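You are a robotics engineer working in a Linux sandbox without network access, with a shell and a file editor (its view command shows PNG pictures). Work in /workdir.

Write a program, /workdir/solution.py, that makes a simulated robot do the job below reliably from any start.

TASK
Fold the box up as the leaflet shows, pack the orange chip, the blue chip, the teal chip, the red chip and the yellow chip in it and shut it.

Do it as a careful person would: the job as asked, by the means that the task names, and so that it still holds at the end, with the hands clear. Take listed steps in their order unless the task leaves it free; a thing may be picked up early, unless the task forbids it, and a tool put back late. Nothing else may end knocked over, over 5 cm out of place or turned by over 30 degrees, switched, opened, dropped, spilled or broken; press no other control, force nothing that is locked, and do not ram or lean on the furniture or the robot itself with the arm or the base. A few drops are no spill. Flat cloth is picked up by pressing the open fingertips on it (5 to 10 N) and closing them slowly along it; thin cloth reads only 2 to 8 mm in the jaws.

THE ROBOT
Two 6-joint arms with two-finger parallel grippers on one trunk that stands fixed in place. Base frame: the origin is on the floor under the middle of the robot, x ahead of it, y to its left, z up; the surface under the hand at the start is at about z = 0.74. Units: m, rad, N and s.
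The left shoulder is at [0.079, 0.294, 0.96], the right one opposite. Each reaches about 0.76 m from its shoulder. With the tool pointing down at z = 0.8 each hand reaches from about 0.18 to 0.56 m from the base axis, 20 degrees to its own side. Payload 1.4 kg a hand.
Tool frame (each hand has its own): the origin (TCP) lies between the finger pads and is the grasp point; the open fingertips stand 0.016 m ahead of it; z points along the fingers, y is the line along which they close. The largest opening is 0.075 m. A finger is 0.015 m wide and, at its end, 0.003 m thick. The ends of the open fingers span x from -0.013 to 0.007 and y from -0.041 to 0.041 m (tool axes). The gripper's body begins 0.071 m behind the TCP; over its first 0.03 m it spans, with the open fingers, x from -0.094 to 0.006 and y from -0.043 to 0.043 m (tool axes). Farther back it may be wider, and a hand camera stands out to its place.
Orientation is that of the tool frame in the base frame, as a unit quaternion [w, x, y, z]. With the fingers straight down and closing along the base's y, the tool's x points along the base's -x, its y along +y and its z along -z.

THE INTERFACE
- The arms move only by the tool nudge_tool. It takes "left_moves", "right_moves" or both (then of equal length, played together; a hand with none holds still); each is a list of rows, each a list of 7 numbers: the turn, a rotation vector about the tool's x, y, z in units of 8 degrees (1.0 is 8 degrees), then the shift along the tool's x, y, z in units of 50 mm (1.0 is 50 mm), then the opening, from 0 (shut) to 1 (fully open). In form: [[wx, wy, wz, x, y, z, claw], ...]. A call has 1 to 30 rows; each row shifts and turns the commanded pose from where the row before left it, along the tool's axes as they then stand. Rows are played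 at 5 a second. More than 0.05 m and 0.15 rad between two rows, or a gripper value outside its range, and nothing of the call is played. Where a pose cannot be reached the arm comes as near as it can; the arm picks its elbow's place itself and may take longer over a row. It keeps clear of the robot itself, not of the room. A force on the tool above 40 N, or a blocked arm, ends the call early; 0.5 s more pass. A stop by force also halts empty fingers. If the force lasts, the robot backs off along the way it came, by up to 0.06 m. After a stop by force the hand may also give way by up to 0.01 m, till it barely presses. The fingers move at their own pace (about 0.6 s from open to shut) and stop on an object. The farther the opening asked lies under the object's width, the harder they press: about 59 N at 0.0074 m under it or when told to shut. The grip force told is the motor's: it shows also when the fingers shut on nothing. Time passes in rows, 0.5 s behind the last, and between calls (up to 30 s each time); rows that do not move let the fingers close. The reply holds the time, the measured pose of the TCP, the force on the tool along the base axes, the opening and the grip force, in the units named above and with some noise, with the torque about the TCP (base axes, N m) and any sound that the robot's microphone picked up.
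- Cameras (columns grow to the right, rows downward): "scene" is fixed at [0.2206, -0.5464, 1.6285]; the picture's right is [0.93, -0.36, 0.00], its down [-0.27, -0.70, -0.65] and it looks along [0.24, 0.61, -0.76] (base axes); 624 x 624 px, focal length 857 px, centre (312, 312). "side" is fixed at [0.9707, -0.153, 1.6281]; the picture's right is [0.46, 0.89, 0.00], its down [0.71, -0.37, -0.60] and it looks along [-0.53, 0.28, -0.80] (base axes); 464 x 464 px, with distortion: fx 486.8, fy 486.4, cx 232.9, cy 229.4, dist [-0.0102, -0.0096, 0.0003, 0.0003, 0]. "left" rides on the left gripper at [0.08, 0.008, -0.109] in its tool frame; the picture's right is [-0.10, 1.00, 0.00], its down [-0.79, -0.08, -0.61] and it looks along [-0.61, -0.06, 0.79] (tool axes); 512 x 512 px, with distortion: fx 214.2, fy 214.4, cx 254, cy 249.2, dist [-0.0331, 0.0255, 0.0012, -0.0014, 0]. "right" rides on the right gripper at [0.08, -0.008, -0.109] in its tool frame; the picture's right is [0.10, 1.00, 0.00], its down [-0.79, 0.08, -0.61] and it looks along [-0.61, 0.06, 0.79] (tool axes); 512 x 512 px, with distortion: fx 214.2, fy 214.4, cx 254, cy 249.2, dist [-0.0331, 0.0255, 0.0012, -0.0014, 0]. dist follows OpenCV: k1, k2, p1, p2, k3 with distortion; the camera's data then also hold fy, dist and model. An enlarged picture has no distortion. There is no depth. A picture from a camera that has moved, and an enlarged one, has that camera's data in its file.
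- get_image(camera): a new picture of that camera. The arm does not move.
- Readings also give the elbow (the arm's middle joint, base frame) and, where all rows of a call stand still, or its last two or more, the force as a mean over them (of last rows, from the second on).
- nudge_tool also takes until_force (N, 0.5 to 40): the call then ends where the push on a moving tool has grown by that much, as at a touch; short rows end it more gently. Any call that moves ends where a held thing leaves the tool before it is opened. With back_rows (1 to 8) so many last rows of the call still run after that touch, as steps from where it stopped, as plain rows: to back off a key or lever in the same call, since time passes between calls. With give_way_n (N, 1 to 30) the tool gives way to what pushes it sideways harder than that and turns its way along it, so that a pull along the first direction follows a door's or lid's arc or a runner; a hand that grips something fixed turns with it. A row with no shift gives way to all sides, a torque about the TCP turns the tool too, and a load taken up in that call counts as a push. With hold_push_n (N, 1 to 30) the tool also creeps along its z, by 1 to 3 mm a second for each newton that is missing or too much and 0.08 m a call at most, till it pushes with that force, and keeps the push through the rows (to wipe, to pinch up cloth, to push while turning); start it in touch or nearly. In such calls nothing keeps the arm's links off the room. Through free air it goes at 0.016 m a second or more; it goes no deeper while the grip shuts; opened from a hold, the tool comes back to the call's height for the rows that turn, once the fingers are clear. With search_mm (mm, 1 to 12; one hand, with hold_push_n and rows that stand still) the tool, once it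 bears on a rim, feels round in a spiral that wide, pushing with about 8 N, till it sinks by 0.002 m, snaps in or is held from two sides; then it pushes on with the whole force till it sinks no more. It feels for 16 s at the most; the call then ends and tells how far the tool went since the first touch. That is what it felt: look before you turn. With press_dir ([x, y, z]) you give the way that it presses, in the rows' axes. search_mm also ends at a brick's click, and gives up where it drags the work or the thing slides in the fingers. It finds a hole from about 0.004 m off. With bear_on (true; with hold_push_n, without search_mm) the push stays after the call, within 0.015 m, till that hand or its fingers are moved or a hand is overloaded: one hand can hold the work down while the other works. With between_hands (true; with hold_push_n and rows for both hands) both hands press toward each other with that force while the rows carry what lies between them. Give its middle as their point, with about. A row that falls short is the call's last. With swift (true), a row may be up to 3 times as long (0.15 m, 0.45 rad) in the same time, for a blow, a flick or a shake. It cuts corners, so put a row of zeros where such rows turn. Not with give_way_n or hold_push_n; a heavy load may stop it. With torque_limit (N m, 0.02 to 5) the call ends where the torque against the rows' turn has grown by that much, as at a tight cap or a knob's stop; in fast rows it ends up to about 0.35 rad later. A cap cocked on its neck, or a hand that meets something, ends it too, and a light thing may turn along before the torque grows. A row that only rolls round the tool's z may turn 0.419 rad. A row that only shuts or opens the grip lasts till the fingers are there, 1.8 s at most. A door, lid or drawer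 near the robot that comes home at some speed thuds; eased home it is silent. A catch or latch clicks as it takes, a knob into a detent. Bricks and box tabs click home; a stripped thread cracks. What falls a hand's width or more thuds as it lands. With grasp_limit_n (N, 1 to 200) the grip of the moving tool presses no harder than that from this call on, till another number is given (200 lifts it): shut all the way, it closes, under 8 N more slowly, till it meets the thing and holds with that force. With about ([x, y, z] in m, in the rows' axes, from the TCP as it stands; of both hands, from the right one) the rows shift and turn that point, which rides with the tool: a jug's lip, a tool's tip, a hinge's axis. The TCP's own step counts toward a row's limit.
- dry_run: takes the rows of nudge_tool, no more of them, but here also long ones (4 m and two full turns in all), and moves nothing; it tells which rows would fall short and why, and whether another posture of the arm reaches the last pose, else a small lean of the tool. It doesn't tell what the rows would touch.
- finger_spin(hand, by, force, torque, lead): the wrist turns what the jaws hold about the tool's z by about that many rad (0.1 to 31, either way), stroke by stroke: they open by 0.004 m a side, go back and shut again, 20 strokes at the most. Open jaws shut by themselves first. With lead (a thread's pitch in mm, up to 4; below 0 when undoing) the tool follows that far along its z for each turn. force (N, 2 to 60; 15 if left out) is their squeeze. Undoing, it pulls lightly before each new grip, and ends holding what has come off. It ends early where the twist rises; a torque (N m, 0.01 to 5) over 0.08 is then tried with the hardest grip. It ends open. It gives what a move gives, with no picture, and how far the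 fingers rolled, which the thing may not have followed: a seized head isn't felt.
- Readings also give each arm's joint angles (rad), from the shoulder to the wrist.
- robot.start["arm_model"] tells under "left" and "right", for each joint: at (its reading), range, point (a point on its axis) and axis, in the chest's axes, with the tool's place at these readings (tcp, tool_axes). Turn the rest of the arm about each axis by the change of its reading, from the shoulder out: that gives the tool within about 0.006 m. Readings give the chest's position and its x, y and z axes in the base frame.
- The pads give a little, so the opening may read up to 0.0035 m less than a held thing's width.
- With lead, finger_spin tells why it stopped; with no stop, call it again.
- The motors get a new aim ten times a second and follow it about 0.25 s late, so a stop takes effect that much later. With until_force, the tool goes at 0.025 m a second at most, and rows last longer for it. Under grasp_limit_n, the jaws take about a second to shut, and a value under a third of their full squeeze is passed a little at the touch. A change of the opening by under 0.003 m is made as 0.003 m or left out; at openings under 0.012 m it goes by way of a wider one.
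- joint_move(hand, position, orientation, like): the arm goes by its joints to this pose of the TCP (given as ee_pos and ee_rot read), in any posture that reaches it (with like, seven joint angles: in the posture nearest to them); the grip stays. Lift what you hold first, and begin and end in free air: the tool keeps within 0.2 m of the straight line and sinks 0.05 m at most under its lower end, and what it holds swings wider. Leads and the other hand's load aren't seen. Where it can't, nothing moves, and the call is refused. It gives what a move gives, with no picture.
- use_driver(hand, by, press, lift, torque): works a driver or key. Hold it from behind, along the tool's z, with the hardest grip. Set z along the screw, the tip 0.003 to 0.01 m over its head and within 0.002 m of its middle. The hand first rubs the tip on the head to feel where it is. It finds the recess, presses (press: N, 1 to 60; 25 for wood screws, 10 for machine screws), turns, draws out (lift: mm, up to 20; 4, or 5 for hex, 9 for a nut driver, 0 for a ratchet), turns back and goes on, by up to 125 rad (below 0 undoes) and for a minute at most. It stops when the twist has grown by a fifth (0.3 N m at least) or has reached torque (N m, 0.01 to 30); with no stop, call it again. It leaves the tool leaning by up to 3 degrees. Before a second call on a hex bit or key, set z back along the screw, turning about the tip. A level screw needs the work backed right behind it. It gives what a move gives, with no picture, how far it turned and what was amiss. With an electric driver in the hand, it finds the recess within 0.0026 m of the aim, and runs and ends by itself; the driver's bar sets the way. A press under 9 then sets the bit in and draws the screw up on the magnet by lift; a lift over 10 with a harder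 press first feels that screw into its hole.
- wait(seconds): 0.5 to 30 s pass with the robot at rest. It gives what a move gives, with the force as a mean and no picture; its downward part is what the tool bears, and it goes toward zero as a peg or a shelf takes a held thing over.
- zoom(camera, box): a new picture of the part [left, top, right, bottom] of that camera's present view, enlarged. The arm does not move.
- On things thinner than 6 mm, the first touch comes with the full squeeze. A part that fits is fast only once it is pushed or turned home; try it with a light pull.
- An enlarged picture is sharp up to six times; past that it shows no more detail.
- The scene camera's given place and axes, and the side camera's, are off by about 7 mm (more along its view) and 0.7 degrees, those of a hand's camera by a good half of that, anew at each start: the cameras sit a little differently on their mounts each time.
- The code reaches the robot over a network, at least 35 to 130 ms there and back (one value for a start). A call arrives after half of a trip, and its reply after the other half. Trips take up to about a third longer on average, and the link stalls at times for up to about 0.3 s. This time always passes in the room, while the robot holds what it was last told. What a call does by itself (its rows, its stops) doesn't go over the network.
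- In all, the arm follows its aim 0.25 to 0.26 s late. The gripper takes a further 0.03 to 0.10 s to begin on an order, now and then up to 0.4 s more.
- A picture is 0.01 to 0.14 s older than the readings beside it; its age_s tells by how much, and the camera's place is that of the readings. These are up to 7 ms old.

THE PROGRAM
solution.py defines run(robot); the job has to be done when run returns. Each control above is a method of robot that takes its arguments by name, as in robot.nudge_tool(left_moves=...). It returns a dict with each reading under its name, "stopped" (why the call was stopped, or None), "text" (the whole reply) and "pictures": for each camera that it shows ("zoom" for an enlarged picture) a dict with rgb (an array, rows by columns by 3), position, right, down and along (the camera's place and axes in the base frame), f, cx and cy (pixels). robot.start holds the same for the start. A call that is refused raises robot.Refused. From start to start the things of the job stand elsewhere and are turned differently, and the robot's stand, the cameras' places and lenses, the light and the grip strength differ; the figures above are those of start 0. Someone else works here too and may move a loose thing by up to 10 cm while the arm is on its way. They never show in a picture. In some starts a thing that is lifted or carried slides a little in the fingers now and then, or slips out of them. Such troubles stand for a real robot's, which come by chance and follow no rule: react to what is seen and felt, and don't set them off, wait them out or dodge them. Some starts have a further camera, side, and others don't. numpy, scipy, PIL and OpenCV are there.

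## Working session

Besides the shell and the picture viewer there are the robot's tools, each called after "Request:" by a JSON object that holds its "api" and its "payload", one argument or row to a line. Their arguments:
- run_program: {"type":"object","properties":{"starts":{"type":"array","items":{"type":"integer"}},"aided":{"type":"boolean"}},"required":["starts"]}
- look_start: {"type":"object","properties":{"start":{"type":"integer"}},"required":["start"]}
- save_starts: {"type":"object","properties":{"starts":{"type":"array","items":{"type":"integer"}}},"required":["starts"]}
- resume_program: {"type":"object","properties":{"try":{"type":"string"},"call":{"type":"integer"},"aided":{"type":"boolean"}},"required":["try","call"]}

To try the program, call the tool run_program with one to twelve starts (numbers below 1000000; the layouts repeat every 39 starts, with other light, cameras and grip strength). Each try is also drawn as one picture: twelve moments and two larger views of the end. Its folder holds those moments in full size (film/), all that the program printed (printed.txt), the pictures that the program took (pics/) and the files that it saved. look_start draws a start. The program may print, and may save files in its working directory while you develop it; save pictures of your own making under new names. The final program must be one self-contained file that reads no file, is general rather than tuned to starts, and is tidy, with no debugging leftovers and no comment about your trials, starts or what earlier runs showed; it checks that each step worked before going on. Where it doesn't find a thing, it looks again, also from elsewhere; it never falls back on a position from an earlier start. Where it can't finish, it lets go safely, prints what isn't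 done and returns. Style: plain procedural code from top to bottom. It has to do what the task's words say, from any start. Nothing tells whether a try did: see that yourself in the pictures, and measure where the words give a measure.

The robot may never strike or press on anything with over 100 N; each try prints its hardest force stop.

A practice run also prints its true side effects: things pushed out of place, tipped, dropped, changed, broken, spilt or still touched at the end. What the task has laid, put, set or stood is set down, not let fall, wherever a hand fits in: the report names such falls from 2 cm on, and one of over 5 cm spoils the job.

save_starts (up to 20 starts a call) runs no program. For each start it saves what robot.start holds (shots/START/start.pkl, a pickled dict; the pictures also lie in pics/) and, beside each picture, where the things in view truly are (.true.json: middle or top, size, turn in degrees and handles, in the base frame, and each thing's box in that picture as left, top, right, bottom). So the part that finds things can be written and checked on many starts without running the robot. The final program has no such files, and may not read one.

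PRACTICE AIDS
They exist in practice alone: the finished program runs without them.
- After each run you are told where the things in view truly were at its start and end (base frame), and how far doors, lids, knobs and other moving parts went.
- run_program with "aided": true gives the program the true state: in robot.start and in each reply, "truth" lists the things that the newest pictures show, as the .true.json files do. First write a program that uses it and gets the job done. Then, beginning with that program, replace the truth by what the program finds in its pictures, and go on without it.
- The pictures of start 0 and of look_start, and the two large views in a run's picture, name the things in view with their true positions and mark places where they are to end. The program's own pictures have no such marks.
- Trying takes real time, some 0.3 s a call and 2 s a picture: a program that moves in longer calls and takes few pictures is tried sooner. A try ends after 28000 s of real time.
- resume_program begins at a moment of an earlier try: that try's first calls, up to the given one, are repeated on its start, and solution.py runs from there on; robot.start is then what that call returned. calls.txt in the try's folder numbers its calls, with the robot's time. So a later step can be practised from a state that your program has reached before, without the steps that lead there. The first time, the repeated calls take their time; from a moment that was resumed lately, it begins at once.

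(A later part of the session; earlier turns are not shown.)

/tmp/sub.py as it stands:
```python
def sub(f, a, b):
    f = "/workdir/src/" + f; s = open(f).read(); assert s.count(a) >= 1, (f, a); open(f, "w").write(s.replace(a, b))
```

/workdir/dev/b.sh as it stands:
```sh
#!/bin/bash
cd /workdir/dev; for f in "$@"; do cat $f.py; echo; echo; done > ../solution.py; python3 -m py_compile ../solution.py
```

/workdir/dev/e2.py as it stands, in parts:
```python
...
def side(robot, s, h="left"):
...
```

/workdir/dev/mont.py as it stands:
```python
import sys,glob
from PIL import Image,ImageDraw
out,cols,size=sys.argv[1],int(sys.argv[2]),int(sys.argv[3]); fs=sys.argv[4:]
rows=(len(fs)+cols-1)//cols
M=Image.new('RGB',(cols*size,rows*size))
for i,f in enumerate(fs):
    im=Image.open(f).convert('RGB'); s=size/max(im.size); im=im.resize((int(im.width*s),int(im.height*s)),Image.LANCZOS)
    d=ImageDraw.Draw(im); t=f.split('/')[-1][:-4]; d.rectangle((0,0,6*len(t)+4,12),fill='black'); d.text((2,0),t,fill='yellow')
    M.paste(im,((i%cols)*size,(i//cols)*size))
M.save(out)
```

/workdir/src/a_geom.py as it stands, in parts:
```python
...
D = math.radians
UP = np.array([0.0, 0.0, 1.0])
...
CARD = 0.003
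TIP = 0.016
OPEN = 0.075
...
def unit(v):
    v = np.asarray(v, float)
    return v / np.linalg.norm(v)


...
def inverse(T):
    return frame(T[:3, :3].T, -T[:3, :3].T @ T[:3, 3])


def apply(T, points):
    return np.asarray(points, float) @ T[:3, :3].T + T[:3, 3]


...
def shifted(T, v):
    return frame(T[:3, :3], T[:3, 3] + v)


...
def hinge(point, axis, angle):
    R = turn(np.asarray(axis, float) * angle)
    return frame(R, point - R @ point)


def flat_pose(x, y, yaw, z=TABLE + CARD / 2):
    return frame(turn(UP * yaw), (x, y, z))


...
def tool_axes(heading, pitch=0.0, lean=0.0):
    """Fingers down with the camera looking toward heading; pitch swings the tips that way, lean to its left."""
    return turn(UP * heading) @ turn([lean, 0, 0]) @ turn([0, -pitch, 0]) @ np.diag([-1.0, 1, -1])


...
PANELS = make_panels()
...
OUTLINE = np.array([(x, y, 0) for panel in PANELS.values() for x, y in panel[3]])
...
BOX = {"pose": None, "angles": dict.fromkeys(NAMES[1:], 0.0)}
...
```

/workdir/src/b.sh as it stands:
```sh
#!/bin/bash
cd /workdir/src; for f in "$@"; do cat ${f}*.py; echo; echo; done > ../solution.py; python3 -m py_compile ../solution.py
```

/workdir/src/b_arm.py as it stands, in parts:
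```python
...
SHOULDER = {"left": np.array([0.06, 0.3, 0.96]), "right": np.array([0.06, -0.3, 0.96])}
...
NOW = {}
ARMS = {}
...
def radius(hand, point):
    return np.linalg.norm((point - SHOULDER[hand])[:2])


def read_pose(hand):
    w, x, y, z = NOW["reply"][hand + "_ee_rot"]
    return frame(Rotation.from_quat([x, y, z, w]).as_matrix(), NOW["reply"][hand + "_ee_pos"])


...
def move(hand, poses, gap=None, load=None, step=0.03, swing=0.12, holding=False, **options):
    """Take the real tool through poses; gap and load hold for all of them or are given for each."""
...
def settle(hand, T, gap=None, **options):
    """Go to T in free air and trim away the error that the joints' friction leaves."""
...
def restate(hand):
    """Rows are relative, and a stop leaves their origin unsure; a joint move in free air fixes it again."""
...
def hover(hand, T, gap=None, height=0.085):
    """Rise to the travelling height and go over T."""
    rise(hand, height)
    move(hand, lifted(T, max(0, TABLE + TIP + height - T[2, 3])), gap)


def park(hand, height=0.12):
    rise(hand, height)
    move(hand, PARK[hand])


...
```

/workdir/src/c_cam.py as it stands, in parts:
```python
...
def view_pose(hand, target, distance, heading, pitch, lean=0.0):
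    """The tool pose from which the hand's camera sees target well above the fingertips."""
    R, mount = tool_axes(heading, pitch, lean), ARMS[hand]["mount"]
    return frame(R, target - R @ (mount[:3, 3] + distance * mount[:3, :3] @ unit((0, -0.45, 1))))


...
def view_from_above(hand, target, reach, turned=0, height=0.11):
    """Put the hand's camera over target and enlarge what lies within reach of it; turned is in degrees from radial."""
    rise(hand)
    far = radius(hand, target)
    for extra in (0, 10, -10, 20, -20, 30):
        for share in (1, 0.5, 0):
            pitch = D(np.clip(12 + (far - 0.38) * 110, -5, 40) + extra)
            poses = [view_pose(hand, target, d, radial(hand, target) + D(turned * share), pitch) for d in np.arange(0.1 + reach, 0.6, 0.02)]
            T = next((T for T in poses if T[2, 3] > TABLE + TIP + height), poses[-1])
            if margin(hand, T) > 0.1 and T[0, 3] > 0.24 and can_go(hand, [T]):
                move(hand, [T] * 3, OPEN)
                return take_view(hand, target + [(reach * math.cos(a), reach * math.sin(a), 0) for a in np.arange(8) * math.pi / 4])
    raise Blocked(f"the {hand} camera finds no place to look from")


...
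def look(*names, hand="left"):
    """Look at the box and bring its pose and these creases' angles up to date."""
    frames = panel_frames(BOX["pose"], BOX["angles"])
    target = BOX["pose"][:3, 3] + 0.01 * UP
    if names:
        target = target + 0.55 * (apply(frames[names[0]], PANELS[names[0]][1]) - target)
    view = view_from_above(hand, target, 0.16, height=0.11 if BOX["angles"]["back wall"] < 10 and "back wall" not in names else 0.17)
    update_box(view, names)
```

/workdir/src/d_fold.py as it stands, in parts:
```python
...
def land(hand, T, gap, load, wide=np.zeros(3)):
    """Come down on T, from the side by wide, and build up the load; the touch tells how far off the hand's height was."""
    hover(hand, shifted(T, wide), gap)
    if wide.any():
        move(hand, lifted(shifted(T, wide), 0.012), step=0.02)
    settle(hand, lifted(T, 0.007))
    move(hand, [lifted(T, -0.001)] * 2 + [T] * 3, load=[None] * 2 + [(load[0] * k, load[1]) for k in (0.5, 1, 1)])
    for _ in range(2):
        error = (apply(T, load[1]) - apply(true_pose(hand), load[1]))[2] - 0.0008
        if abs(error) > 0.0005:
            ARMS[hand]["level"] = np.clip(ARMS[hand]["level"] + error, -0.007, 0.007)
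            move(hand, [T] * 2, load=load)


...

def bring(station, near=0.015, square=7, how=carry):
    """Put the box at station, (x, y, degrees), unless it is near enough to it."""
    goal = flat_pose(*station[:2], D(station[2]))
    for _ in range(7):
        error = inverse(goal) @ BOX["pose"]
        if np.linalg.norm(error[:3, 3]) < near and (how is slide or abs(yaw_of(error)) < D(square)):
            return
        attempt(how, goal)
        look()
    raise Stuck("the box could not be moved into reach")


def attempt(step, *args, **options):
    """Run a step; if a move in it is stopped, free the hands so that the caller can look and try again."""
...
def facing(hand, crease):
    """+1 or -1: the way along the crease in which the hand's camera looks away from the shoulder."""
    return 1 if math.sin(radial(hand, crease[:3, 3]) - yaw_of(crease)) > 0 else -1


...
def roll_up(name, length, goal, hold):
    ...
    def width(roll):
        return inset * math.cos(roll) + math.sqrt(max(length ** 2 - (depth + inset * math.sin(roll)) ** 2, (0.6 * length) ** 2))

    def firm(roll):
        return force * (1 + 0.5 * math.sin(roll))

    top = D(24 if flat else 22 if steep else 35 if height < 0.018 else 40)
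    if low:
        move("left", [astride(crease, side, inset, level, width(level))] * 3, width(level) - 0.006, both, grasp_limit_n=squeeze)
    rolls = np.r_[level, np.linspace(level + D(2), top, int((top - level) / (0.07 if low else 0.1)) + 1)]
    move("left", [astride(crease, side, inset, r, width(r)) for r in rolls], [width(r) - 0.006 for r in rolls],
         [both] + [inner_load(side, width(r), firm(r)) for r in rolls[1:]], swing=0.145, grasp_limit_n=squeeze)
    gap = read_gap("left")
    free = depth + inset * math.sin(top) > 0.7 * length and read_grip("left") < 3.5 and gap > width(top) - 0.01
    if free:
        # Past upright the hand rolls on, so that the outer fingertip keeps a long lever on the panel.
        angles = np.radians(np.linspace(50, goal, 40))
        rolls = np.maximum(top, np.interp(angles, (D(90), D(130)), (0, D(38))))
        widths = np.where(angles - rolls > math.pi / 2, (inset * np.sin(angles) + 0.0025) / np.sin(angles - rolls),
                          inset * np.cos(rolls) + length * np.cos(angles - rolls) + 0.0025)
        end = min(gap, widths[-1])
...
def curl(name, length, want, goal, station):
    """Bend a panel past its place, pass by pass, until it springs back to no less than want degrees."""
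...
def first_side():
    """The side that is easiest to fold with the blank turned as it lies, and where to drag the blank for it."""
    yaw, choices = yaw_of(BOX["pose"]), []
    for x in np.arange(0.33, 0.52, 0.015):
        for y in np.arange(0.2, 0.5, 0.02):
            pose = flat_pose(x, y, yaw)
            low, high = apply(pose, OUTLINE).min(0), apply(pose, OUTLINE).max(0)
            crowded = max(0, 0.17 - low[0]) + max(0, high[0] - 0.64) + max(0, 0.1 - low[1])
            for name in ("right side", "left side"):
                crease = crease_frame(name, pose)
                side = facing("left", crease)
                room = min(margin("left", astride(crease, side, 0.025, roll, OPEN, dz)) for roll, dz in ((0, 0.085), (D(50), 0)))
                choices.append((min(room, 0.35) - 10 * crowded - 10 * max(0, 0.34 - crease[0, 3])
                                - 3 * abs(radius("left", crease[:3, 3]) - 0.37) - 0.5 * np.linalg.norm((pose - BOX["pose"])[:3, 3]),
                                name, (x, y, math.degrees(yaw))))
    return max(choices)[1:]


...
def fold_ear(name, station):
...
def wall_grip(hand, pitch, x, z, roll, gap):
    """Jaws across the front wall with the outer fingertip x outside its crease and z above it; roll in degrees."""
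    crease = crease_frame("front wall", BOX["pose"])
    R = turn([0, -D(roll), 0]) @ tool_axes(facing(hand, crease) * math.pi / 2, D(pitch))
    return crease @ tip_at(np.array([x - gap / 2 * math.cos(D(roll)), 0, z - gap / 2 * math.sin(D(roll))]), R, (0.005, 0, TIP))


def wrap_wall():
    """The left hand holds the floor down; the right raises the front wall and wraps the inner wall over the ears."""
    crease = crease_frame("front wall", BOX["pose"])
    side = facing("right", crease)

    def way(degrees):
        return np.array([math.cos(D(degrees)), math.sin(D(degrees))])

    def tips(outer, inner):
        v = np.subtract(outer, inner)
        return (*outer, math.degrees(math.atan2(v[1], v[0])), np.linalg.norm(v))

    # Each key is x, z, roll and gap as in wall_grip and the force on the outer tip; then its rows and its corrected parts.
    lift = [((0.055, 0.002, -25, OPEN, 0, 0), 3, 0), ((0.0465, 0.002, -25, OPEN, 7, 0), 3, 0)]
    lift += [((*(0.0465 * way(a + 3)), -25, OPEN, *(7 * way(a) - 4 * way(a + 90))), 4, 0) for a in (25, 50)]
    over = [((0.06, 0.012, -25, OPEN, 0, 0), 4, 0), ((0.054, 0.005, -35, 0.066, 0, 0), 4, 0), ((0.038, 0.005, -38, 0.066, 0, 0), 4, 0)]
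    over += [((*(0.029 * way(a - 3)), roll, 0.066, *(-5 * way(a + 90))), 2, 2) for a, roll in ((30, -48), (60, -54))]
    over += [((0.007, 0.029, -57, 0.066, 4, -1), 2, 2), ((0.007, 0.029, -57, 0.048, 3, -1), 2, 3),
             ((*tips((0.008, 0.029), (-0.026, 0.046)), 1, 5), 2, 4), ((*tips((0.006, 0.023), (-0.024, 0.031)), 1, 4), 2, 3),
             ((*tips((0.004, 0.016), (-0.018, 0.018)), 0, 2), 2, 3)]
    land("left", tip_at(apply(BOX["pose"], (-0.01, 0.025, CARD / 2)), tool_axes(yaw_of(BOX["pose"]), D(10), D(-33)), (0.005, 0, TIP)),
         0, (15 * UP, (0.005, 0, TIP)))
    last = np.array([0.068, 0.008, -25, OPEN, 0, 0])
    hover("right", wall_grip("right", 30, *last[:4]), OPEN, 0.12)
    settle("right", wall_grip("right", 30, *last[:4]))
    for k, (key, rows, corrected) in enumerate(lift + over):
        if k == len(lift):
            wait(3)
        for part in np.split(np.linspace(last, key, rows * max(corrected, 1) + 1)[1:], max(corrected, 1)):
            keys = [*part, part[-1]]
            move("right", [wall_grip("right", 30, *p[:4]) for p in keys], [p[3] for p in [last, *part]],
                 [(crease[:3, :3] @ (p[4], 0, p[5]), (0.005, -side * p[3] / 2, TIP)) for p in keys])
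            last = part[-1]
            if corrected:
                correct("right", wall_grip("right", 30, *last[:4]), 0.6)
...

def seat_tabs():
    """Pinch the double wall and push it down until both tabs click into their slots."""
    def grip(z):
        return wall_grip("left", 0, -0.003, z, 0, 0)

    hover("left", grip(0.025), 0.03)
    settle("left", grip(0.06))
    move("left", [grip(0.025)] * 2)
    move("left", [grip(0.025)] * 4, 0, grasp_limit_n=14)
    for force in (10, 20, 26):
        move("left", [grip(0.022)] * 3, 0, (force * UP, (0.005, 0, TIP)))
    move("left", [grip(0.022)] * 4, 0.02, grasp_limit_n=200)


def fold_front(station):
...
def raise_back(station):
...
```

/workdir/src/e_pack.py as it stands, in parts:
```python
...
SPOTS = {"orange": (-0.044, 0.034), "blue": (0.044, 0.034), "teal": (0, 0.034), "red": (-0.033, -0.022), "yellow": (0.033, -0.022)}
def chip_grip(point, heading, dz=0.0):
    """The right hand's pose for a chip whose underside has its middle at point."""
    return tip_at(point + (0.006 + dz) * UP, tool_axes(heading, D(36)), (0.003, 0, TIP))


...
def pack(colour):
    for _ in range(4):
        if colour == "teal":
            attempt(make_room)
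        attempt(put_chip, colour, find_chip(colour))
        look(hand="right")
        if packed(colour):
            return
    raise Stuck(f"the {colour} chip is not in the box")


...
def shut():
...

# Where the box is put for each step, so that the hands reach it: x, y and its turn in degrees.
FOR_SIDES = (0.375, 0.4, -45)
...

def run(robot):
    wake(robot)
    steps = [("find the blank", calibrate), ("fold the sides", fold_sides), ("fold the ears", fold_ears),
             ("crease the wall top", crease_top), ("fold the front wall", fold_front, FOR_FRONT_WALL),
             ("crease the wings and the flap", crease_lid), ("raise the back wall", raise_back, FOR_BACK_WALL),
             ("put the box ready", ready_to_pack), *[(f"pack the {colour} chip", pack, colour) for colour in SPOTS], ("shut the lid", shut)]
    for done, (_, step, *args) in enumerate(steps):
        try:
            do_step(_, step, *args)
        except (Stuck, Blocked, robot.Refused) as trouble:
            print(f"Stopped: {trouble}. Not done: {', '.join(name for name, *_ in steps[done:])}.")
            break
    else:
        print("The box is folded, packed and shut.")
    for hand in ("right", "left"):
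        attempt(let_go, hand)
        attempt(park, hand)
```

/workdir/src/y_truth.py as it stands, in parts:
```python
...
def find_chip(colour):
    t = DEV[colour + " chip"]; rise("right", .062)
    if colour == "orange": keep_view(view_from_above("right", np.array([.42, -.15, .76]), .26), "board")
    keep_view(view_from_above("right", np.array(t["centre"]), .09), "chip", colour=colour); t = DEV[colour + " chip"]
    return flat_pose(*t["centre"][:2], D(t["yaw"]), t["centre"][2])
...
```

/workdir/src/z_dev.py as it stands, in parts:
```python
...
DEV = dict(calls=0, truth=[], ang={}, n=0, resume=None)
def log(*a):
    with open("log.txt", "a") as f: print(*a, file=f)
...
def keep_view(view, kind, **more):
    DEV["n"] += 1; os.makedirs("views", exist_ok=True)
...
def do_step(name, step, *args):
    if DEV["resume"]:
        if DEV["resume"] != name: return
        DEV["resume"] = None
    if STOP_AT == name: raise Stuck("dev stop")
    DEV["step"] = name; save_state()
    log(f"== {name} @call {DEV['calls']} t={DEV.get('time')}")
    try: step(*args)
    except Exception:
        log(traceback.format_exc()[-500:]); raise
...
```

```bash
cd /workdir; python3 - <<'EOF'
import json,glob,numpy as np,math
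for s in range(39):
    T={}
    for f in glob.glob(f'shots/{s}/pics/*.true.json'):
        j=json.load(open(f)); j=j if isinstance(j,list) else j.get('things',j)
        for t in j: T[t['name']]=t
    C=np.array([t['centre'][:2] for n,t in T.items() if n.endswith('chip')])
    if C[:,1].max()>-0.03: print(s,len(C),C.round(2).tolist(), 'side' if glob.glob(f'shots/{s}/pics/*side.png') else '')
print([ (n,t.get('size')) for n,t in T.items()][:30])
EOF
python3 dev/mont.py /tmp/m.png 2 624 shots/23/pics/000_scene.png shots/14/pics/000_scene.png shots/11/pics/000_scene.png shots/2/pics/000_scene.png
```

```text
2 5 [[0.25, -0.03], [0.3, -0.12], [0.34, -0.02], [0.39, -0.11], [0.42, -0.02]] side
7 5 [[0.52, -0.09], [0.46, -0.01], [0.44, -0.11], [0.37, -0.03], [0.35, -0.13]] side
11 5 [[0.42, 0.0], [0.48, -0.08], [0.5, 0.02], [0.57, -0.06], [0.59, 0.04]] side
14 5 [[0.27, 0.01], [0.34, -0.06], [0.36, 0.04], [0.43, -0.04], [0.44, 0.06]] side
17 5 [[0.37, -0.02], [0.42, -0.11], [0.46, -0.02], [0.51, -0.11], [0.55, -0.02]] side
20 5 [[0.34, -0.04], [0.39, -0.13], [0.43, -0.03], [0.48, -0.12], [0.51, -0.02]] side
23 5 [[0.53, -0.02], [0.53, 0.08], [0.45, 0.01], [0.45, 0.11], [0.37, 0.04]] side
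25 5 [[0.56, -0.06], [0.49, 0.01], [0.48, -0.09], [0.41, -0.02], [0.39, -0.12]] side
26 5 [[0.46, 0.01], [0.37, -0.03], [0.46, -0.08], [0.36, -0.12], [0.45, -0.17]] side
33 5 [[0.34, -0.05], [0.4, -0.13], [0.43, -0.04], [0.49, -0.11], [0.51, -0.02]] side
34 5 [[0.28, -0.01], [0.31, -0.1], [0.36, -0.02], [0.4, -0.11], [0.45, -0.02]] side
35 5 [[0.44, 0.02], [0.49, -0.07], [0.52, 0.03], [0.58, -0.06], [0.61, 0.03]] side
[('box', [0.193, 0.138, 0.003]), ('orange chip', [0.05, 0.05, 0.016]), ('box inside', [0.166, 0.101]), ('blue chip', [0.05, 0.05, 0.016]), ('teal chip', [0.05, 0.05, 0.016]), ('red chip', [0.05, 0.05, 0.016]), ('yellow chip', [0.05, 0.05, 0.016]), ('chip board', [0.18, 0.26, 0.009]), ('box right front ear', None), ('box right side', None), ('box front wall', None), ('box wall top', None), ('box inner wall', None), ('yellow cloth', None), ('box right back ear', None), ('box right lid wing', None)]
```

View /tmp/m.png

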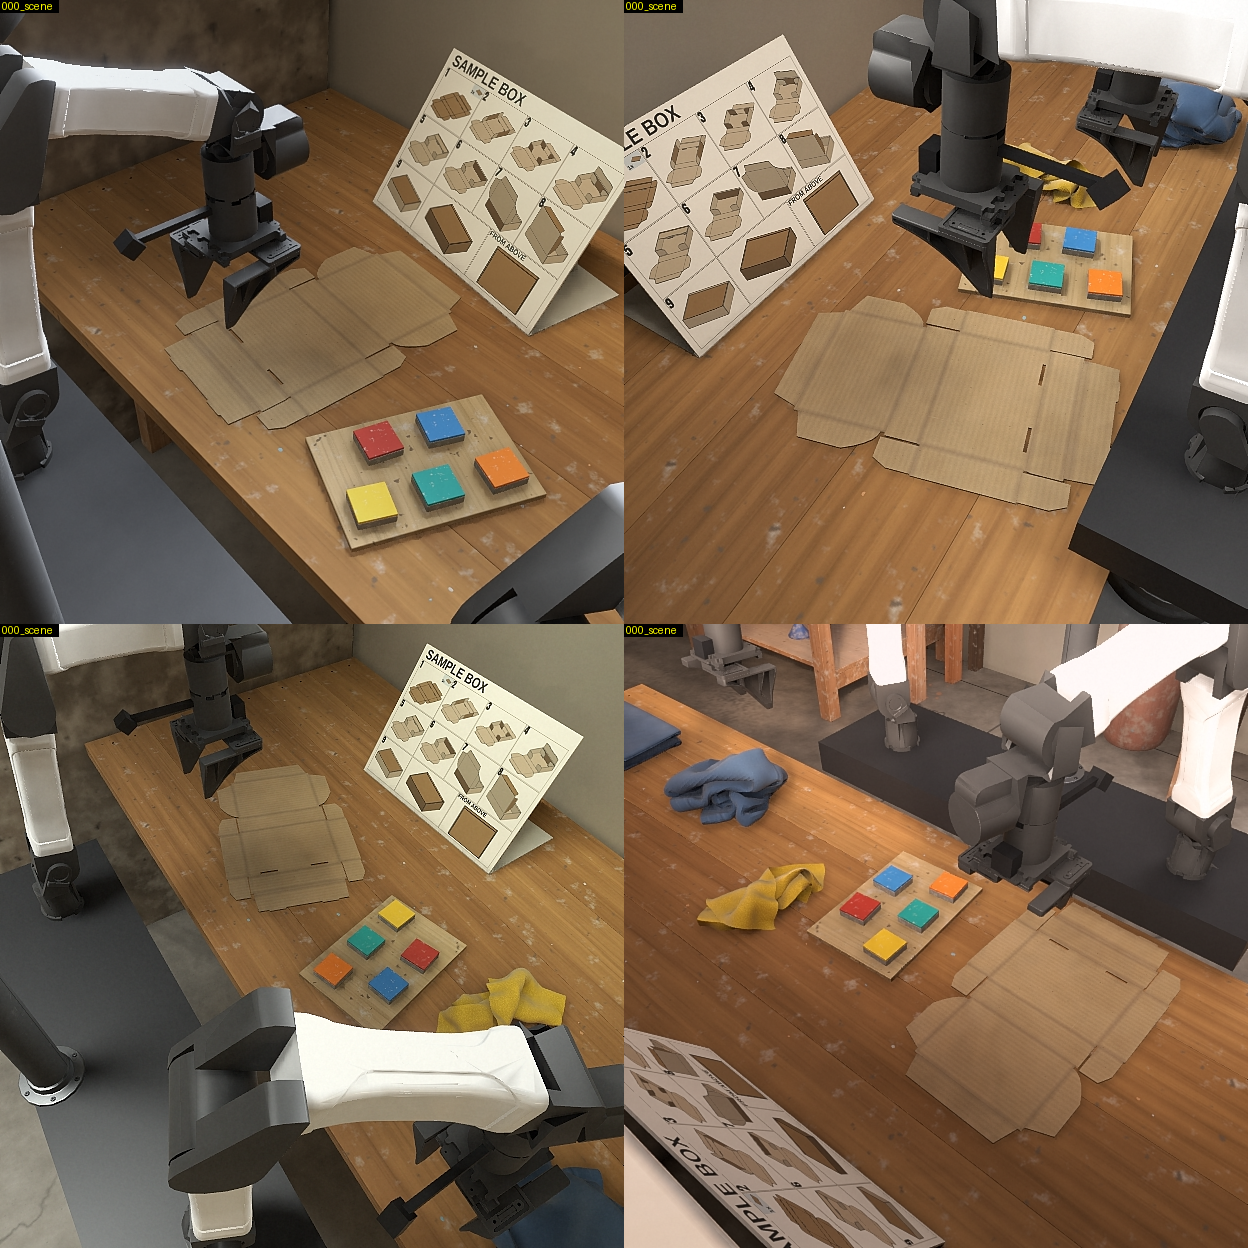

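```bash
cd /workdir
cd src; python3 - <<'EOF'
exec(open('/tmp/sub.py').read())
s=open('e_pack.py').read()
a=s.index('# Where the box is put for each step'); b=s.index('def run(robot)')
s=s[:a]+'''# Where the box is put for each step, so that the hands reach it: x, y, its turn in degrees, and the room it needs in front.
FOR_SIDES = (0.375, 0.4, -45, 0.17)
FOR_FRONT_EARS = (0.4, 0.28, 22, 0.19)
FOR_FRONT_WALL = (0.345, 0.235, 22, 0.135)
FOR_RIGHT_WING = (0.35, 0.228, 18, 0.075)
FOR_LEFT_WING = (0.35, 0.245, -28, 0.075)
FOR_BACK_WALL = (0.39, 0.25, 0, 0.075)
FOR_PACKING = (0.365, 0.19, -27, 0.072)


def clear_of_board(station):
    """The station's pose, swung about the left shoulder as far as it takes to keep off the chips' board."""
    x, y, degrees, room = station
    front = [(across, -ahead, 0) for across in np.linspace(-0.1, 0.1, 11) for ahead in (room, room - 0.03)]
    poses = [hinge(SHOULDER["left"], UP, D(swing)) @ flat_pose(x, y, D(degrees)) for swing in range(25)]
    return next((pose for pose in poses if not on_board(apply(pose, front))), poses[-1])


def fold_sides():
    name, station = first_side()
    bring(station, 0.025, how=slide)
    curl(name, 0.045, 79, 150, station)
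    station = clear_of_board(FOR_SIDES)
    bring(station)
    curl("left side" if name == "right side" else "right side", 0.045, 79, 150, station)


def fold_ears():
    for end, station in (("back", FOR_SIDES), ("front", FOR_FRONT_EARS)):
        station = clear_of_board(station)
        bring(station)
        fold_ear(f"right {end} ear", station)
        fold_ear(f"left {end} ear", station)
    for name in ("right side", "left side"):
        attempt(square_up, name)
        look(name)


def crease_top():
    curl("wall top", 0.0483, 62, 135, clear_of_board(FOR_FRONT_EARS))


def fold_front_wall():
    fold_front(clear_of_board(FOR_FRONT_WALL))


def crease_lid():
    curl("right wing", 0.037, 85, 146, clear_of_board(FOR_RIGHT_WING))
    curl("left wing", 0.037, 85, 146, clear_of_board(FOR_LEFT_WING))
    # The flap is left short of square: its spring against the inner wall is what holds the lid shut.
    curl("flap", 0.0366, 55, 112, clear_of_board(FOR_BACK_WALL))


def fold_back_wall():
    raise_back(clear_of_board(FOR_BACK_WALL))


def ready_to_pack():
    bring(clear_of_board(FOR_PACKING))
    park("left", 0.16)
    look(hand="right")


'''+s[b:]
s=s.replace('("find the blank", calibrate), ','("find the blank", calibrate), ("find the chips", find_board), ').replace('fold_front, FOR_FRONT_WALL)','fold_front_wall)').replace('raise_back, FOR_BACK_WALL)','fold_back_wall)')
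s=s.replace('tool_axes(heading, D(36))','tool_axes(heading, D(far_pitch(point, 36)))')
open('e_pack.py','w').write(s)
sub("b_arm.py", 'def read_pose(hand)', '''def far_pitch(point, least):
    """How many degrees the right hand has to be tipped out to reach a point near the table."""
    return max(least, 31 + (radius("right", point) - 0.6) * 230)


def read_pose(hand)''')
sub("d_fold.py", '''    """Put the box at station, (x, y, degrees), unless it is near enough to it."""
    goal = flat_pose(*station[:2], D(station[2]))
''', '''    """Put the box at goal, unless it is near enough to it."""
''')
sub("d_fold.py", 'def bring(station, near', 'def bring(goal, near')
sub("d_fold.py", 'name, (x, y, math.degrees(yaw))))\n    return max(choices)[1:]', 'name, pose))\n    return max(choices, key=lambda choice: choice[0])[1:]')
sub("d_fold.py", 'max(0, 0.1 - low[1])', '0.1 * on_board(apply(pose, OUTLINE * 1.1))')
sub("d_fold.py", 'wall_grip("right", 30, ', 'wall_grip("right", pitch, ')
sub("d_fold.py", '''    side = facing("right", crease)
''', '''    side, pitch = facing("right", crease), far_pitch(apply(crease, (-0.03, 0, 0)), 30)
''')
sub("d_fold.py", '''    hover("right", wall_grip("right", pitch, *last[:4]), OPEN, 0.12)
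''', '''    hover("right", wall_grip("right", pitch, *last[:4]), OPEN, 0.12)
    land("right", wall_grip("right", pitch, 0.062, -CARD / 2, -25, OPEN), OPEN, (8 * UP, (0.005, -side * OPEN / 2, TIP)))
''')
sub("d_fold.py", '''    hover(hand, shifted(T, wide), gap)
''', '''    hover(hand, shifted(T, wide), gap)
''')
sub("d_fold.py", '''def seat_tabs():''', '''def seat_tabs(squeeze, push):''')
sub("d_fold.py", '''grasp_limit_n=14)
    for force in (10, 20, 26):
        move("left", [grip(0.022)] * 3, 0, (force * UP, (0.005, 0, TIP)))
''', '''grasp_limit_n=squeeze)
    for force in np.linspace(push - 18, push, 4):
        if NOW["clicks"] < 2:
            move("left", [grip(0.022)] * 3, 0, (force * UP, (0.005, 0, TIP)))
''')
sub("d_fold.py", '''    for _ in range(4):
        attempt(seat_tabs)''', '''    for squeeze, push in ((25, 28), (40, 32), (14, 32), (200, 34)):
        attempt(seat_tabs, squeeze, push)''')
sub("c_cam.py", 'unit((0, -0.45, 1))', 'unit((0, -0.42, 1))')
sub("c_cam.py", 'np.arange(0.1 + reach, 0.6, 0.02)', 'np.arange(0.05 + 1.6 * reach, 0.6, 0.02)')
sub("c_cam.py", '''target = target + 0.55 * (apply''', '''target = target + 0.6 * (apply''')
sub("c_cam.py", '''    target = BOX["pose"][:3, 3] + 0.01 * UP
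    if names:
        target = target + 0.6 * (apply(frames[names[0]], PANELS[names[0]][1]) - target)
    view = view_from_above(hand, target, 0.16,''', '''    target = apply(BOX["pose"], (0, 0.03, 0.01))
    if names:
        target = target + 0.6 * (apply(frames[names[0]], PANELS[names[0]][1]) - target)
    view = view_from_above(hand, target, 0.18,''')
open('y_truth.py','a').write('''BOARD = {}
def on_board(points):
    return bool((abs(apply(inverse(BOX["board"][0]), points)[:, :2]) < BOX["board"][1]).all(1).any())
def find_board():
    keep_view(view_from_above("right", np.array([.42, -.08, .76]), .24), "board"); park("right")
    (x, y), size, a = cv2.minAreaRect(np.float32([DEV[c + " chip"]["centre"][:2] for c in SPOTS]))
    BOX["board"] = flat_pose(x, y, D(a)), np.array(size) / 2 + .053
''')
sub("y_truth.py", '''    if colour == "orange": keep_view(view_from_above("right", np.array([.42, -.15, .76]), .26), "board")\n''', '')
EOF
./b.sh a_ b_ c_cam d_ e_ y_truth z_; grep -n "station" d_fold.py | head -30
```

```text
162:def curl(name, length, want, goal, station):
167:        bring(station, 0.03, 14, carry if max(BOX["angles"]["left side"], BOX["angles"]["right side"]) > 55 else slide)
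219:def fold_ear(name, station):
224:        bring(station, 0.03, 14)
317:def fold_front(station):
319:        bring(station)
355:def raise_back(station):
357:        bring(station)
```

```bash
cd /workdir/src; python3 - <<'EOF'
exec(open('/tmp/sub.py').read())
sub("d_fold.py", '''    last = np.array([0.068, 0.008, -25, OPEN, 0, 0])
    hover("right", wall_grip("right", pitch, *last[:4]), OPEN, 0.12)
    land("right", wall_grip("right", pitch, 0.062, -CARD / 2, -25, OPEN), OPEN, (8 * UP, (0.005, -side * OPEN / 2, TIP)))
    settle("right", wall_grip("right", pitch, *last[:4]))
''', '''    last = np.array([0.062, -CARD / 2, -25, OPEN, 0, 8])
    hover("right", wall_grip("right", pitch, *last[:4]), OPEN, 0.12)
    land("right", wall_grip("right", pitch, *last[:4]), OPEN, (8 * UP, (0.005, -side * OPEN / 2, TIP)))
''')
sub("d_fold.py", '''lift = [((0.055, 0.002, -25, OPEN, 0, 0), 3, 0), ((0.0465, 0.002, -25, OPEN, 7, 0), 3, 0)]''', '''lift = [((0.058, 0.0025, -25, OPEN, 0, 0), 2, 0), ((0.0465, 0.002, -25, OPEN, 7, 0), 4, 0)]''')
sub("z_dev.py", '''    log(f"== {name} @call {DEV['calls']} t={DEV.get('time')}")''', '''    log(f"== {name} @call {DEV['calls']} t={DEV.get('time')} level", *[round(a["level"] * 1000, 1) for a in ARMS.values()])''')
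EOF
./b.sh a_ b_ c_cam d_ e_ y_truth z_
```

```text
(no output)
```

Request:
{"api": "run_program", "payload": {
  "starts": [0,23,38,29],
  "aided": true
}}

```text
start 0: the program ran to its end; ended at 494 s after 292 calls; force stops 1, the hardest at 40 N; side effects: none; picture: runs/088_start0/film.png
truly, at the start (base frame, m): box middle [0.349, 0.309, 0.741], turned 124.0 degrees; orange chip middle [0.522, -0.123, 0.757], turned 93.0 degrees; box inside top [0.348, 0.308, 0.743], turned 124.0 degrees; blue chip middle [0.479, -0.033, 0.757], turned 88.0 degrees; teal chip middle [0.434, -0.122, 0.757], turned 90.0 degrees; red chip middle [0.391, -0.032, 0.757], turned 94.0 degrees; yellow chip middle [0.346, -0.122, 0.757], turned 87.0 degrees; box left back ear middle [0.34, 0.16, 0.741], turned to 0.0 degrees (shut 90.0, open 0.0); box left side middle [0.416, 0.21, 0.741], turned to 0.0 degrees (shut 90.0, open 0.0); box back wall middle [0.273, 0.258, 0.741], turned to -0.0 degrees (shut 90.0, open 0.0); box left lid wing middle [0.26, 0.118, 0.741], turned to 0.0 degrees (shut 90.0, open 0.0); box lid middle [0.201, 0.21, 0.741], turned to -0.0 degrees (shut 90.0, open 0.0); blue work shorts middle [0.349, -0.569, 0.773], its own corners (two of the hem, then the upper outer ends) [[0.303, -0.559, 0.741], [0.312, -0.688, 0.741], [0.417, -0.687, 0.746], [0.442, -0.539, 0.742]], the middle of its top edge [0.369, -0.645, 0.741], 18% lying open; box left front ear middle [0.494, 0.263, 0.741], turned to -0.0 degrees (shut 90.0, open 0.0); box front wall middle [0.426, 0.36, 0.741], turned to -0.0 degrees (shut 90.0, open 0.0); box wall top middle [0.447, 0.375, 0.741], turned to -0.0 degrees (shut 90.0, open 0.0)
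truly, at the end (base frame, m): box middle [0.39, 0.28, 0.742], turned 20.0 degrees; orange chip middle [0.522, -0.123, 0.757], turned 93.0 degrees; box inside top [0.389, 0.282, 0.743], turned 20.0 degrees; blue chip middle [0.479, -0.033, 0.757], turned 88.0 degrees; teal chip middle [0.434, -0.122, 0.757], turned 90.0 degrees; red chip middle [0.391, -0.032, 0.757], turned 94.0 degrees; yellow chip middle [0.346, -0.122, 0.757], turned 87.0 degrees; box lid flap middle [0.301, 0.525, 0.742], turned to 0.0 degrees (shut 90.0, open 0.0); box lid middle [0.329, 0.448, 0.742], turned to -0.0 degrees (shut 90.0, open 0.0); box right lid wing middle [0.43, 0.488, 0.742], turned to 0.3 degrees (shut 90.0, open 0.0); yellow cloth middle [0.511, -0.259, 0.757], its own corners [[0.499, -0.277, 0.754], [0.387, -0.255, 0.749], [0.551, -0.199, 0.741], [0.627, -0.305, 0.741]], 28% lying open; box right back ear middle [0.44, 0.37, 0.77], turned to 86.0 degrees (shut 90.0, open 0.0); box left lid wing middle [0.226, 0.413, 0.742], turned to 0.4 degrees (shut 90.0, open 0.0); box back wall middle [0.358, 0.366, 0.742], turned to -0.2 degrees (shut 90.0, open 0.0); box left back ear middle [0.294, 0.318, 0.77], turned to 83.3 degrees (shut 90.0, open 0.0); box right side middle [0.486, 0.315, 0.764], turned to 74.8 degrees (shut 90.0, open 0.0)
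truly, parts that move: box left back ear turns from 90 (shut) to 0 (open) degrees: 0 at the start, -12.9 to 140 on the way, 83.3 at the end; box left side turns from 90 (shut) to 0 (open) degrees: 0 at the start, 0 to 140.6 on the way, 76.3 at the end; box back wall turns from 90 (shut) to 0 (open) degrees: -0 at the start, -0.2 to 0.7 on the way, -0.2 at the end; box left lid wing turns from 90 (shut) to 0 (open) degrees: 0 at the start, 0 to 0.4 on the way, 0.4 at the end; box lid turns from 90 (shut) to 0 (open) degrees: -0 at the start, -0.3 to 0.3 on the way, -0 at the end; box left front ear turns from 90 (shut) to 0 (open) degrees: -0 at the start, -13 to 0.7 on the way, 0.7 at the end; box front wall turns from 90 (shut) to 0 (open) degrees: -0 at the start, -0 to 0.9 on the way, 0.9 at the end; box wall top turns from 90 (shut) to 0 (open) degrees: -0 at the start, -0 to -0 on the way, -0 at the end
Stopped: the left hand cannot reach [0.49 0.32 0.84]. Not done: fold the ears, crease the wall top, fold the front wall, crease the wings and the flap, raise the back wall, put the box ready, pack the orange chip, pack the blue chip, pack the teal chip, pack the red chip, pack the yellow chip, shut the lid.

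start 23: the program ran to its end; ended at 1115 s after 686 calls; force stops 1, the hardest at 40 N; side effects: none; picture: runs/088_start23/film.png
truly, at the start (base frame, m): box middle [0.495, 0.35, 0.741], turned -95.0 degrees; orange chip middle [0.533, -0.023, 0.757], turned 70.0 degrees; box inside top [0.496, 0.35, 0.743], turned -95.0 degrees; blue chip middle [0.527, 0.077, 0.757], turned 65.0 degrees; teal chip middle [0.452, 0.011, 0.757], turned 67.0 degrees; red chip middle [0.446, 0.111, 0.757], turned 71.0 degrees; yellow chip middle [0.371, 0.044, 0.757], turned 64.0 degrees; box inner wall middle [0.352, 0.363, 0.741], turned to 0.0 degrees (shut 90.0, open 0.0); box right front ear middle [0.39, 0.24, 0.741], turned to -0.0 degrees (shut 90.0, open 0.0); box wall top middle [0.377, 0.361, 0.741], turned to -0.0 degrees (shut 90.0, open 0.0); box front wall middle [0.403, 0.358, 0.741], turned to -0.0 degrees (shut 90.0, open 0.0); blue work shorts middle [0.449, -0.519, 0.773], its own corners (two of the hem, then the upper outer ends) [[0.403, -0.509, 0.741], [0.412, -0.638, 0.741], [0.517, -0.637, 0.746], [0.542, -0.489, 0.742]], the middle of its top edge [0.469, -0.595, 0.741], 18% lying open; box right side middle [0.484, 0.231, 0.741], turned to 0.0 degrees (shut 90.0, open 0.0); box left front ear middle [0.411, 0.477, 0.741], turned to -0.0 degrees (shut 90.0, open 0.0); box left side middle [0.505, 0.469, 0.741], turned to 0.0 degrees (shut 90.0, open 0.0); box right back ear middle [0.575, 0.224, 0.741], turned to 0.0 degrees (shut 90.0, open 0.0)
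truly, at the end (base frame, m): box middle [0.368, 0.36, 0.741], turned 50.0 degrees; orange chip middle [0.533, -0.023, 0.757], turned 70.0 degrees; box inside top [0.367, 0.361, 0.743], turned 50.0 degrees; blue chip middle [0.527, 0.077, 0.757], turned 65.0 degrees; teal chip middle [0.452, 0.011, 0.757], turned 67.0 degrees; red chip middle [0.446, 0.111, 0.757], turned 71.0 degrees; yellow chip middle [0.371, 0.044, 0.757], turned 64.0 degrees; box right back ear middle [0.363, 0.461, 0.766], turned to 82.3 degrees (shut 90.0, open 0.0); box right lid wing middle [0.301, 0.56, 0.742], turned to 0.2 degrees (shut 90.0, open 0.0); box right side middle [0.432, 0.435, 0.764], turned to 83.8 degrees (shut 90.0, open 0.0); box lid middle [0.232, 0.476, 0.742], turned to -0.1 degrees (shut 90.0, open 0.0); box back wall middle [0.298, 0.42, 0.742], turned to 0.1 degrees (shut 90.0, open 0.0); box left back ear middle [0.268, 0.349, 0.766], turned to 81.7 degrees (shut 90.0, open 0.0); box lid flap middle [0.17, 0.529, 0.741], turned to 0.0 degrees (shut 90.0, open 0.0); box right front ear middle [0.466, 0.369, 0.767], turned to 83.3 degrees (shut 90.0, open 0.0); box inner wall middle [0.428, 0.309, 0.794], turned to 3.6 degrees (shut 90.0, open 0.0)
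truly, parts that move: box inner wall turns from 90 (shut) to 0 (open) degrees: 0 at the start, -1.3 to 14.9 on the way, 3.6 at the end; box right front ear turns from 90 (shut) to 0 (open) degrees: -0 at the start, -12.5 to 140 on the way, 83.3 at the end; box wall top turns from 90 (shut) to 0 (open) degrees: -0 at the start, -0.1 to 157.8 on the way, 88.2 at the end; box front wall turns from 90 (shut) to 0 (open) degrees: -0 at the start, -0.2 to 83.2 on the way, 46.7 at the end; box right side turns from 90 (shut) to 0 (open) degrees: 0 at the start, 0 to 140.4 on the way, 83.8 at the end; box left front ear turns from 90 (shut) to 0 (open) degrees: -0 at the start, -15.1 to 142.3 on the way, 84.8 at the end; box left side turns from 90 (shut) to 0 (open) degrees: 0 at the start, 0 to 141.4 on the way, 84.5 at the end; box right back ear turns from 90 (shut) to 0 (open) degrees: 0 at the start, -12.5 to 140.7 on the way, 82.3 at the end
Stopped: the front wall does not stay wrapped. Not done: fold the front wall, crease the wings and the flap, raise the back wall, put the box ready, pack the orange chip, pack the blue chip, pack the teal chip, pack the red chip, pack the yellow chip, shut the lid.

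start 38: the program ran to its end; ended at 960 s after 560 calls; force stops 0; side effects: none; picture: runs/088_start38/film.png
truly, at the start (base frame, m): box middle [0.416, 0.146, 0.741], turned -120.0 degrees; orange chip middle [0.418, -0.17, 0.757], turned 86.0 degrees; box inside top [0.418, 0.145, 0.743], turned -120.0 degrees; blue chip middle [0.385, -0.075, 0.757], turned 81.0 degrees; teal chip middle [0.331, -0.159, 0.757], turned 83.0 degrees; red chip middle [0.298, -0.065, 0.757], turned 87.0 degrees; yellow chip middle [0.243, -0.149, 0.757], turned 80.0 degrees; chip board middle [0.336, -0.115, 0.744], turned 83.0 degrees; box right front ear middle [0.275, 0.09, 0.741], turned to -0.0 degrees (shut 90.0, open 0.0); box right side middle [0.357, 0.043, 0.741], turned to 0.0 degrees (shut 90.0, open 0.0); box front wall middle [0.337, 0.192, 0.741], turned to -0.0 degrees (shut 90.0, open 0.0); box wall top middle [0.314, 0.205, 0.741], turned to -0.0 degrees (shut 90.0, open 0.0); box inner wall middle [0.292, 0.218, 0.741], turned to 0.0 degrees (shut 90.0, open 0.0); yellow cloth middle [0.511, -0.309, 0.757], its own corners [[0.499, -0.327, 0.754], [0.387, -0.305, 0.749], [0.551, -0.249, 0.741], [0.626, -0.355, 0.741]], 28% lying open; box right back ear middle [0.436, -0.002, 0.741], turned to 0.0 degrees (shut 90.0, open 0.0); box right lid wing middle [0.519, -0.039, 0.741], turned to 0.0 degrees (shut 90.0, open 0.0)
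truly, at the end (base frame, m): box middle [0.407, 0.282, 0.742], turned 21.0 degrees; orange chip middle [0.418, -0.17, 0.757], turned 86.0 degrees; box inside top [0.407, 0.284, 0.743], turned 21.0 degrees; blue chip middle [0.385, -0.075, 0.757], turned 81.0 degrees; teal chip middle [0.331, -0.159, 0.757], turned 83.0 degrees; red chip middle [0.298, -0.065, 0.757], turned 87.0 degrees; yellow chip middle [0.243, -0.149, 0.757], turned 80.0 degrees; box lid flap middle [0.314, 0.525, 0.742], turned to 0.0 degrees (shut 90.0, open 0.0); box lid middle [0.343, 0.449, 0.741], turned to 0.0 degrees (shut 90.0, open 0.0); box right lid wing middle [0.444, 0.491, 0.742], turned to 0.3 degrees (shut 90.0, open 0.0); yellow cloth middle [0.511, -0.309, 0.757], its own corners [[0.499, -0.327, 0.754], [0.387, -0.305, 0.749], [0.551, -0.249, 0.741], [0.626, -0.355, 0.741]], 28% lying open; box left lid wing middle [0.241, 0.412, 0.742], turned to 0.3 degrees (shut 90.0, open 0.0); box back wall middle [0.374, 0.368, 0.742], turned to -0.0 degrees (shut 90.0, open 0.0); box right back ear middle [0.454, 0.374, 0.769], turned to 83.9 degrees (shut 90.0, open 0.0); box left back ear middle [0.312, 0.32, 0.768], turned to 81.7 degrees (shut 90.0, open 0.0); chip board middle [0.336, -0.115, 0.744], turned 83.0 degrees
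truly, parts that move: box right front ear turns from 90 (shut) to 0 (open) degrees: -0 at the start, -7 to 137.9 on the way, 69 at the end; box right side turns from 90 (shut) to 0 (open) degrees: 0 at the start, 0 to 137.8 on the way, 78.5 at the end; box front wall turns from 90 (shut) to 0 (open) degrees: -0 at the start, -0.2 to 1 on the way, -0 at the end; box wall top turns from 90 (shut) to 0 (open) degrees: -0 at the start, -0.1 to 52.8 on the way, 21.7 at the end; box inner wall turns from 90 (shut) to 0 (open) degrees: 0 at the start, -1.3 to 13.9 on the way, -0.9 at the end; box right back ear turns from 90 (shut) to 0 (open) degrees: 0 at the start, -6.9 to 143.2 on the way, 83.9 at the end; box right lid wing turns from 90 (shut) to 0 (open) degrees: 0 at the start, 0 to 0.4 on the way, 0.3 at the end; box back wall turns from 90 (shut) to 0 (open) degrees: -0 at the start, -0.3 to 0.2 on the way, -0 at the end
Stopped: the wall top does not stay folded. Not done: crease the wall top, fold the front wall, crease the wings and the flap, raise the back wall, put the box ready, pack the orange chip, pack the blue chip, pack the teal chip, pack the red chip, pack the yellow chip, shut the lid.

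start 29: the program ran to its end; ended at 1837 s after 1085 calls; force stops 4, the hardest at 48 N; side effects: none; picture: runs/088_start29/film.png
truly, at the start (base frame, m): box middle [0.383, 0.213, 0.741], turned 169.0 degrees; orange chip middle [0.279, -0.145, 0.757], turned -83.0 degrees; box inside top [0.383, 0.211, 0.743], turned 169.0 degrees; blue chip middle [0.329, -0.231, 0.757], turned -88.0 degrees; teal chip middle [0.367, -0.139, 0.757], turned -86.0 degrees; red chip middle [0.417, -0.225, 0.757], turned -82.0 degrees; yellow chip middle [0.455, -0.132, 0.757], turned -89.0 degrees; chip board middle [0.37, -0.183, 0.744], turned -86.0 degrees; box back wall middle [0.365, 0.123, 0.741], turned to -0.0 degrees (shut 90.0, open 0.0); box right back ear middle [0.249, 0.147, 0.741], turned to 0.0 degrees (shut 90.0, open 0.0); box right lid wing middle [0.241, 0.056, 0.741], turned to 0.0 degrees (shut 90.0, open 0.0); box lid middle [0.348, 0.038, 0.741], turned to 0.0 degrees (shut 90.0, open 0.0); box right side middle [0.266, 0.236, 0.741], turned to 0.0 degrees (shut 90.0, open 0.0); box lid flap middle [0.332, -0.043, 0.741], turned to 0.0 degrees (shut 90.0, open 0.0); box left back ear middle [0.482, 0.1, 0.741], turned to 0.0 degrees (shut 90.0, open 0.0); box left lid wing middle [0.454, 0.014, 0.741], turned to 0.0 degrees (shut 90.0, open 0.0)
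truly, at the end (base frame, m): box middle [0.373, 0.173, 0.741], turned -25.0 degrees; orange chip middle [0.334, 0.231, 0.751], turned -119.0 degrees; box inside top [0.374, 0.174, 0.743], turned -25.0 degrees; blue chip middle [0.442, 0.179, 0.751], turned -24.0 degrees; teal chip middle [0.389, 0.203, 0.751], turned -25.0 degrees; red chip middle [0.334, 0.165, 0.751], turned -25.0 degrees; yellow chip middle [0.394, 0.137, 0.751], turned -25.0 degrees; chip board middle [0.37, -0.183, 0.744], turned -86.0 degrees; box left lid wing middle [0.341, 0.323, 0.823], turned to 88.6 degrees (shut 90.0, open 0.0); box lid flap middle [0.437, 0.309, 0.887], turned to 60.2 degrees (shut 90.0, open 0.0); yellow cloth middle [0.511, -0.359, 0.757], its own corners [[0.499, -0.377, 0.754], [0.387, -0.355, 0.749], [0.551, -0.299, 0.741], [0.626, -0.405, 0.741]], 28% lying open; box lid middle [0.431, 0.297, 0.814], turned to 49.7 degrees (shut 90.0, open 0.0); box left back ear middle [0.337, 0.266, 0.764], turned to 81.2 degrees (shut 90.0, open 0.0); box back wall middle [0.411, 0.255, 0.748], turned to 17.4 degrees (shut 90.0, open 0.0); box right lid wing middle [0.509, 0.244, 0.823], turned to 88.5 degrees (shut 90.0, open 0.0); box left side middle [0.285, 0.214, 0.764], turned to 88.8 degrees (shut 90.0, open 0.0)
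truly, parts that move: box back wall turns from 90 (shut) to 0 (open) degrees: -0 at the start, -0.5 to 90.6 on the way, 17.4 at the end; box right back ear turns from 90 (shut) to 0 (open) degrees: 0 at the start, -9.7 to 139.8 on the way, 83.2 at the end; box right lid wing turns from 90 (shut) to 0 (open) degrees: 0 at the start, 0 to 148.7 on the way, 88.5 at the end; box lid turns from 90 (shut) to 0 (open) degrees: 0 at the start, -0.2 to 97.1 on the way, 49.7 at the end; box right side turns from 90 (shut) to 0 (open) degrees: 0 at the start, 0 to 139.1 on the way, 88.9 at the end; box lid flap turns from 90 (shut) to 0 (open) degrees: 0 at the start, 0 to 119.1 on the way, 60.2 at the end; box left back ear turns from 90 (shut) to 0 (open) degrees: 0 at the start, -8.9 to 137.1 on the way, 81.2 at the end; box left lid wing turns from 90 (shut) to 0 (open) degrees: 0 at the start, 0 to 149.3 on the way, 88.6 at the end
Stopped: the lid does not stay shut. Not done: shut the lid.
```

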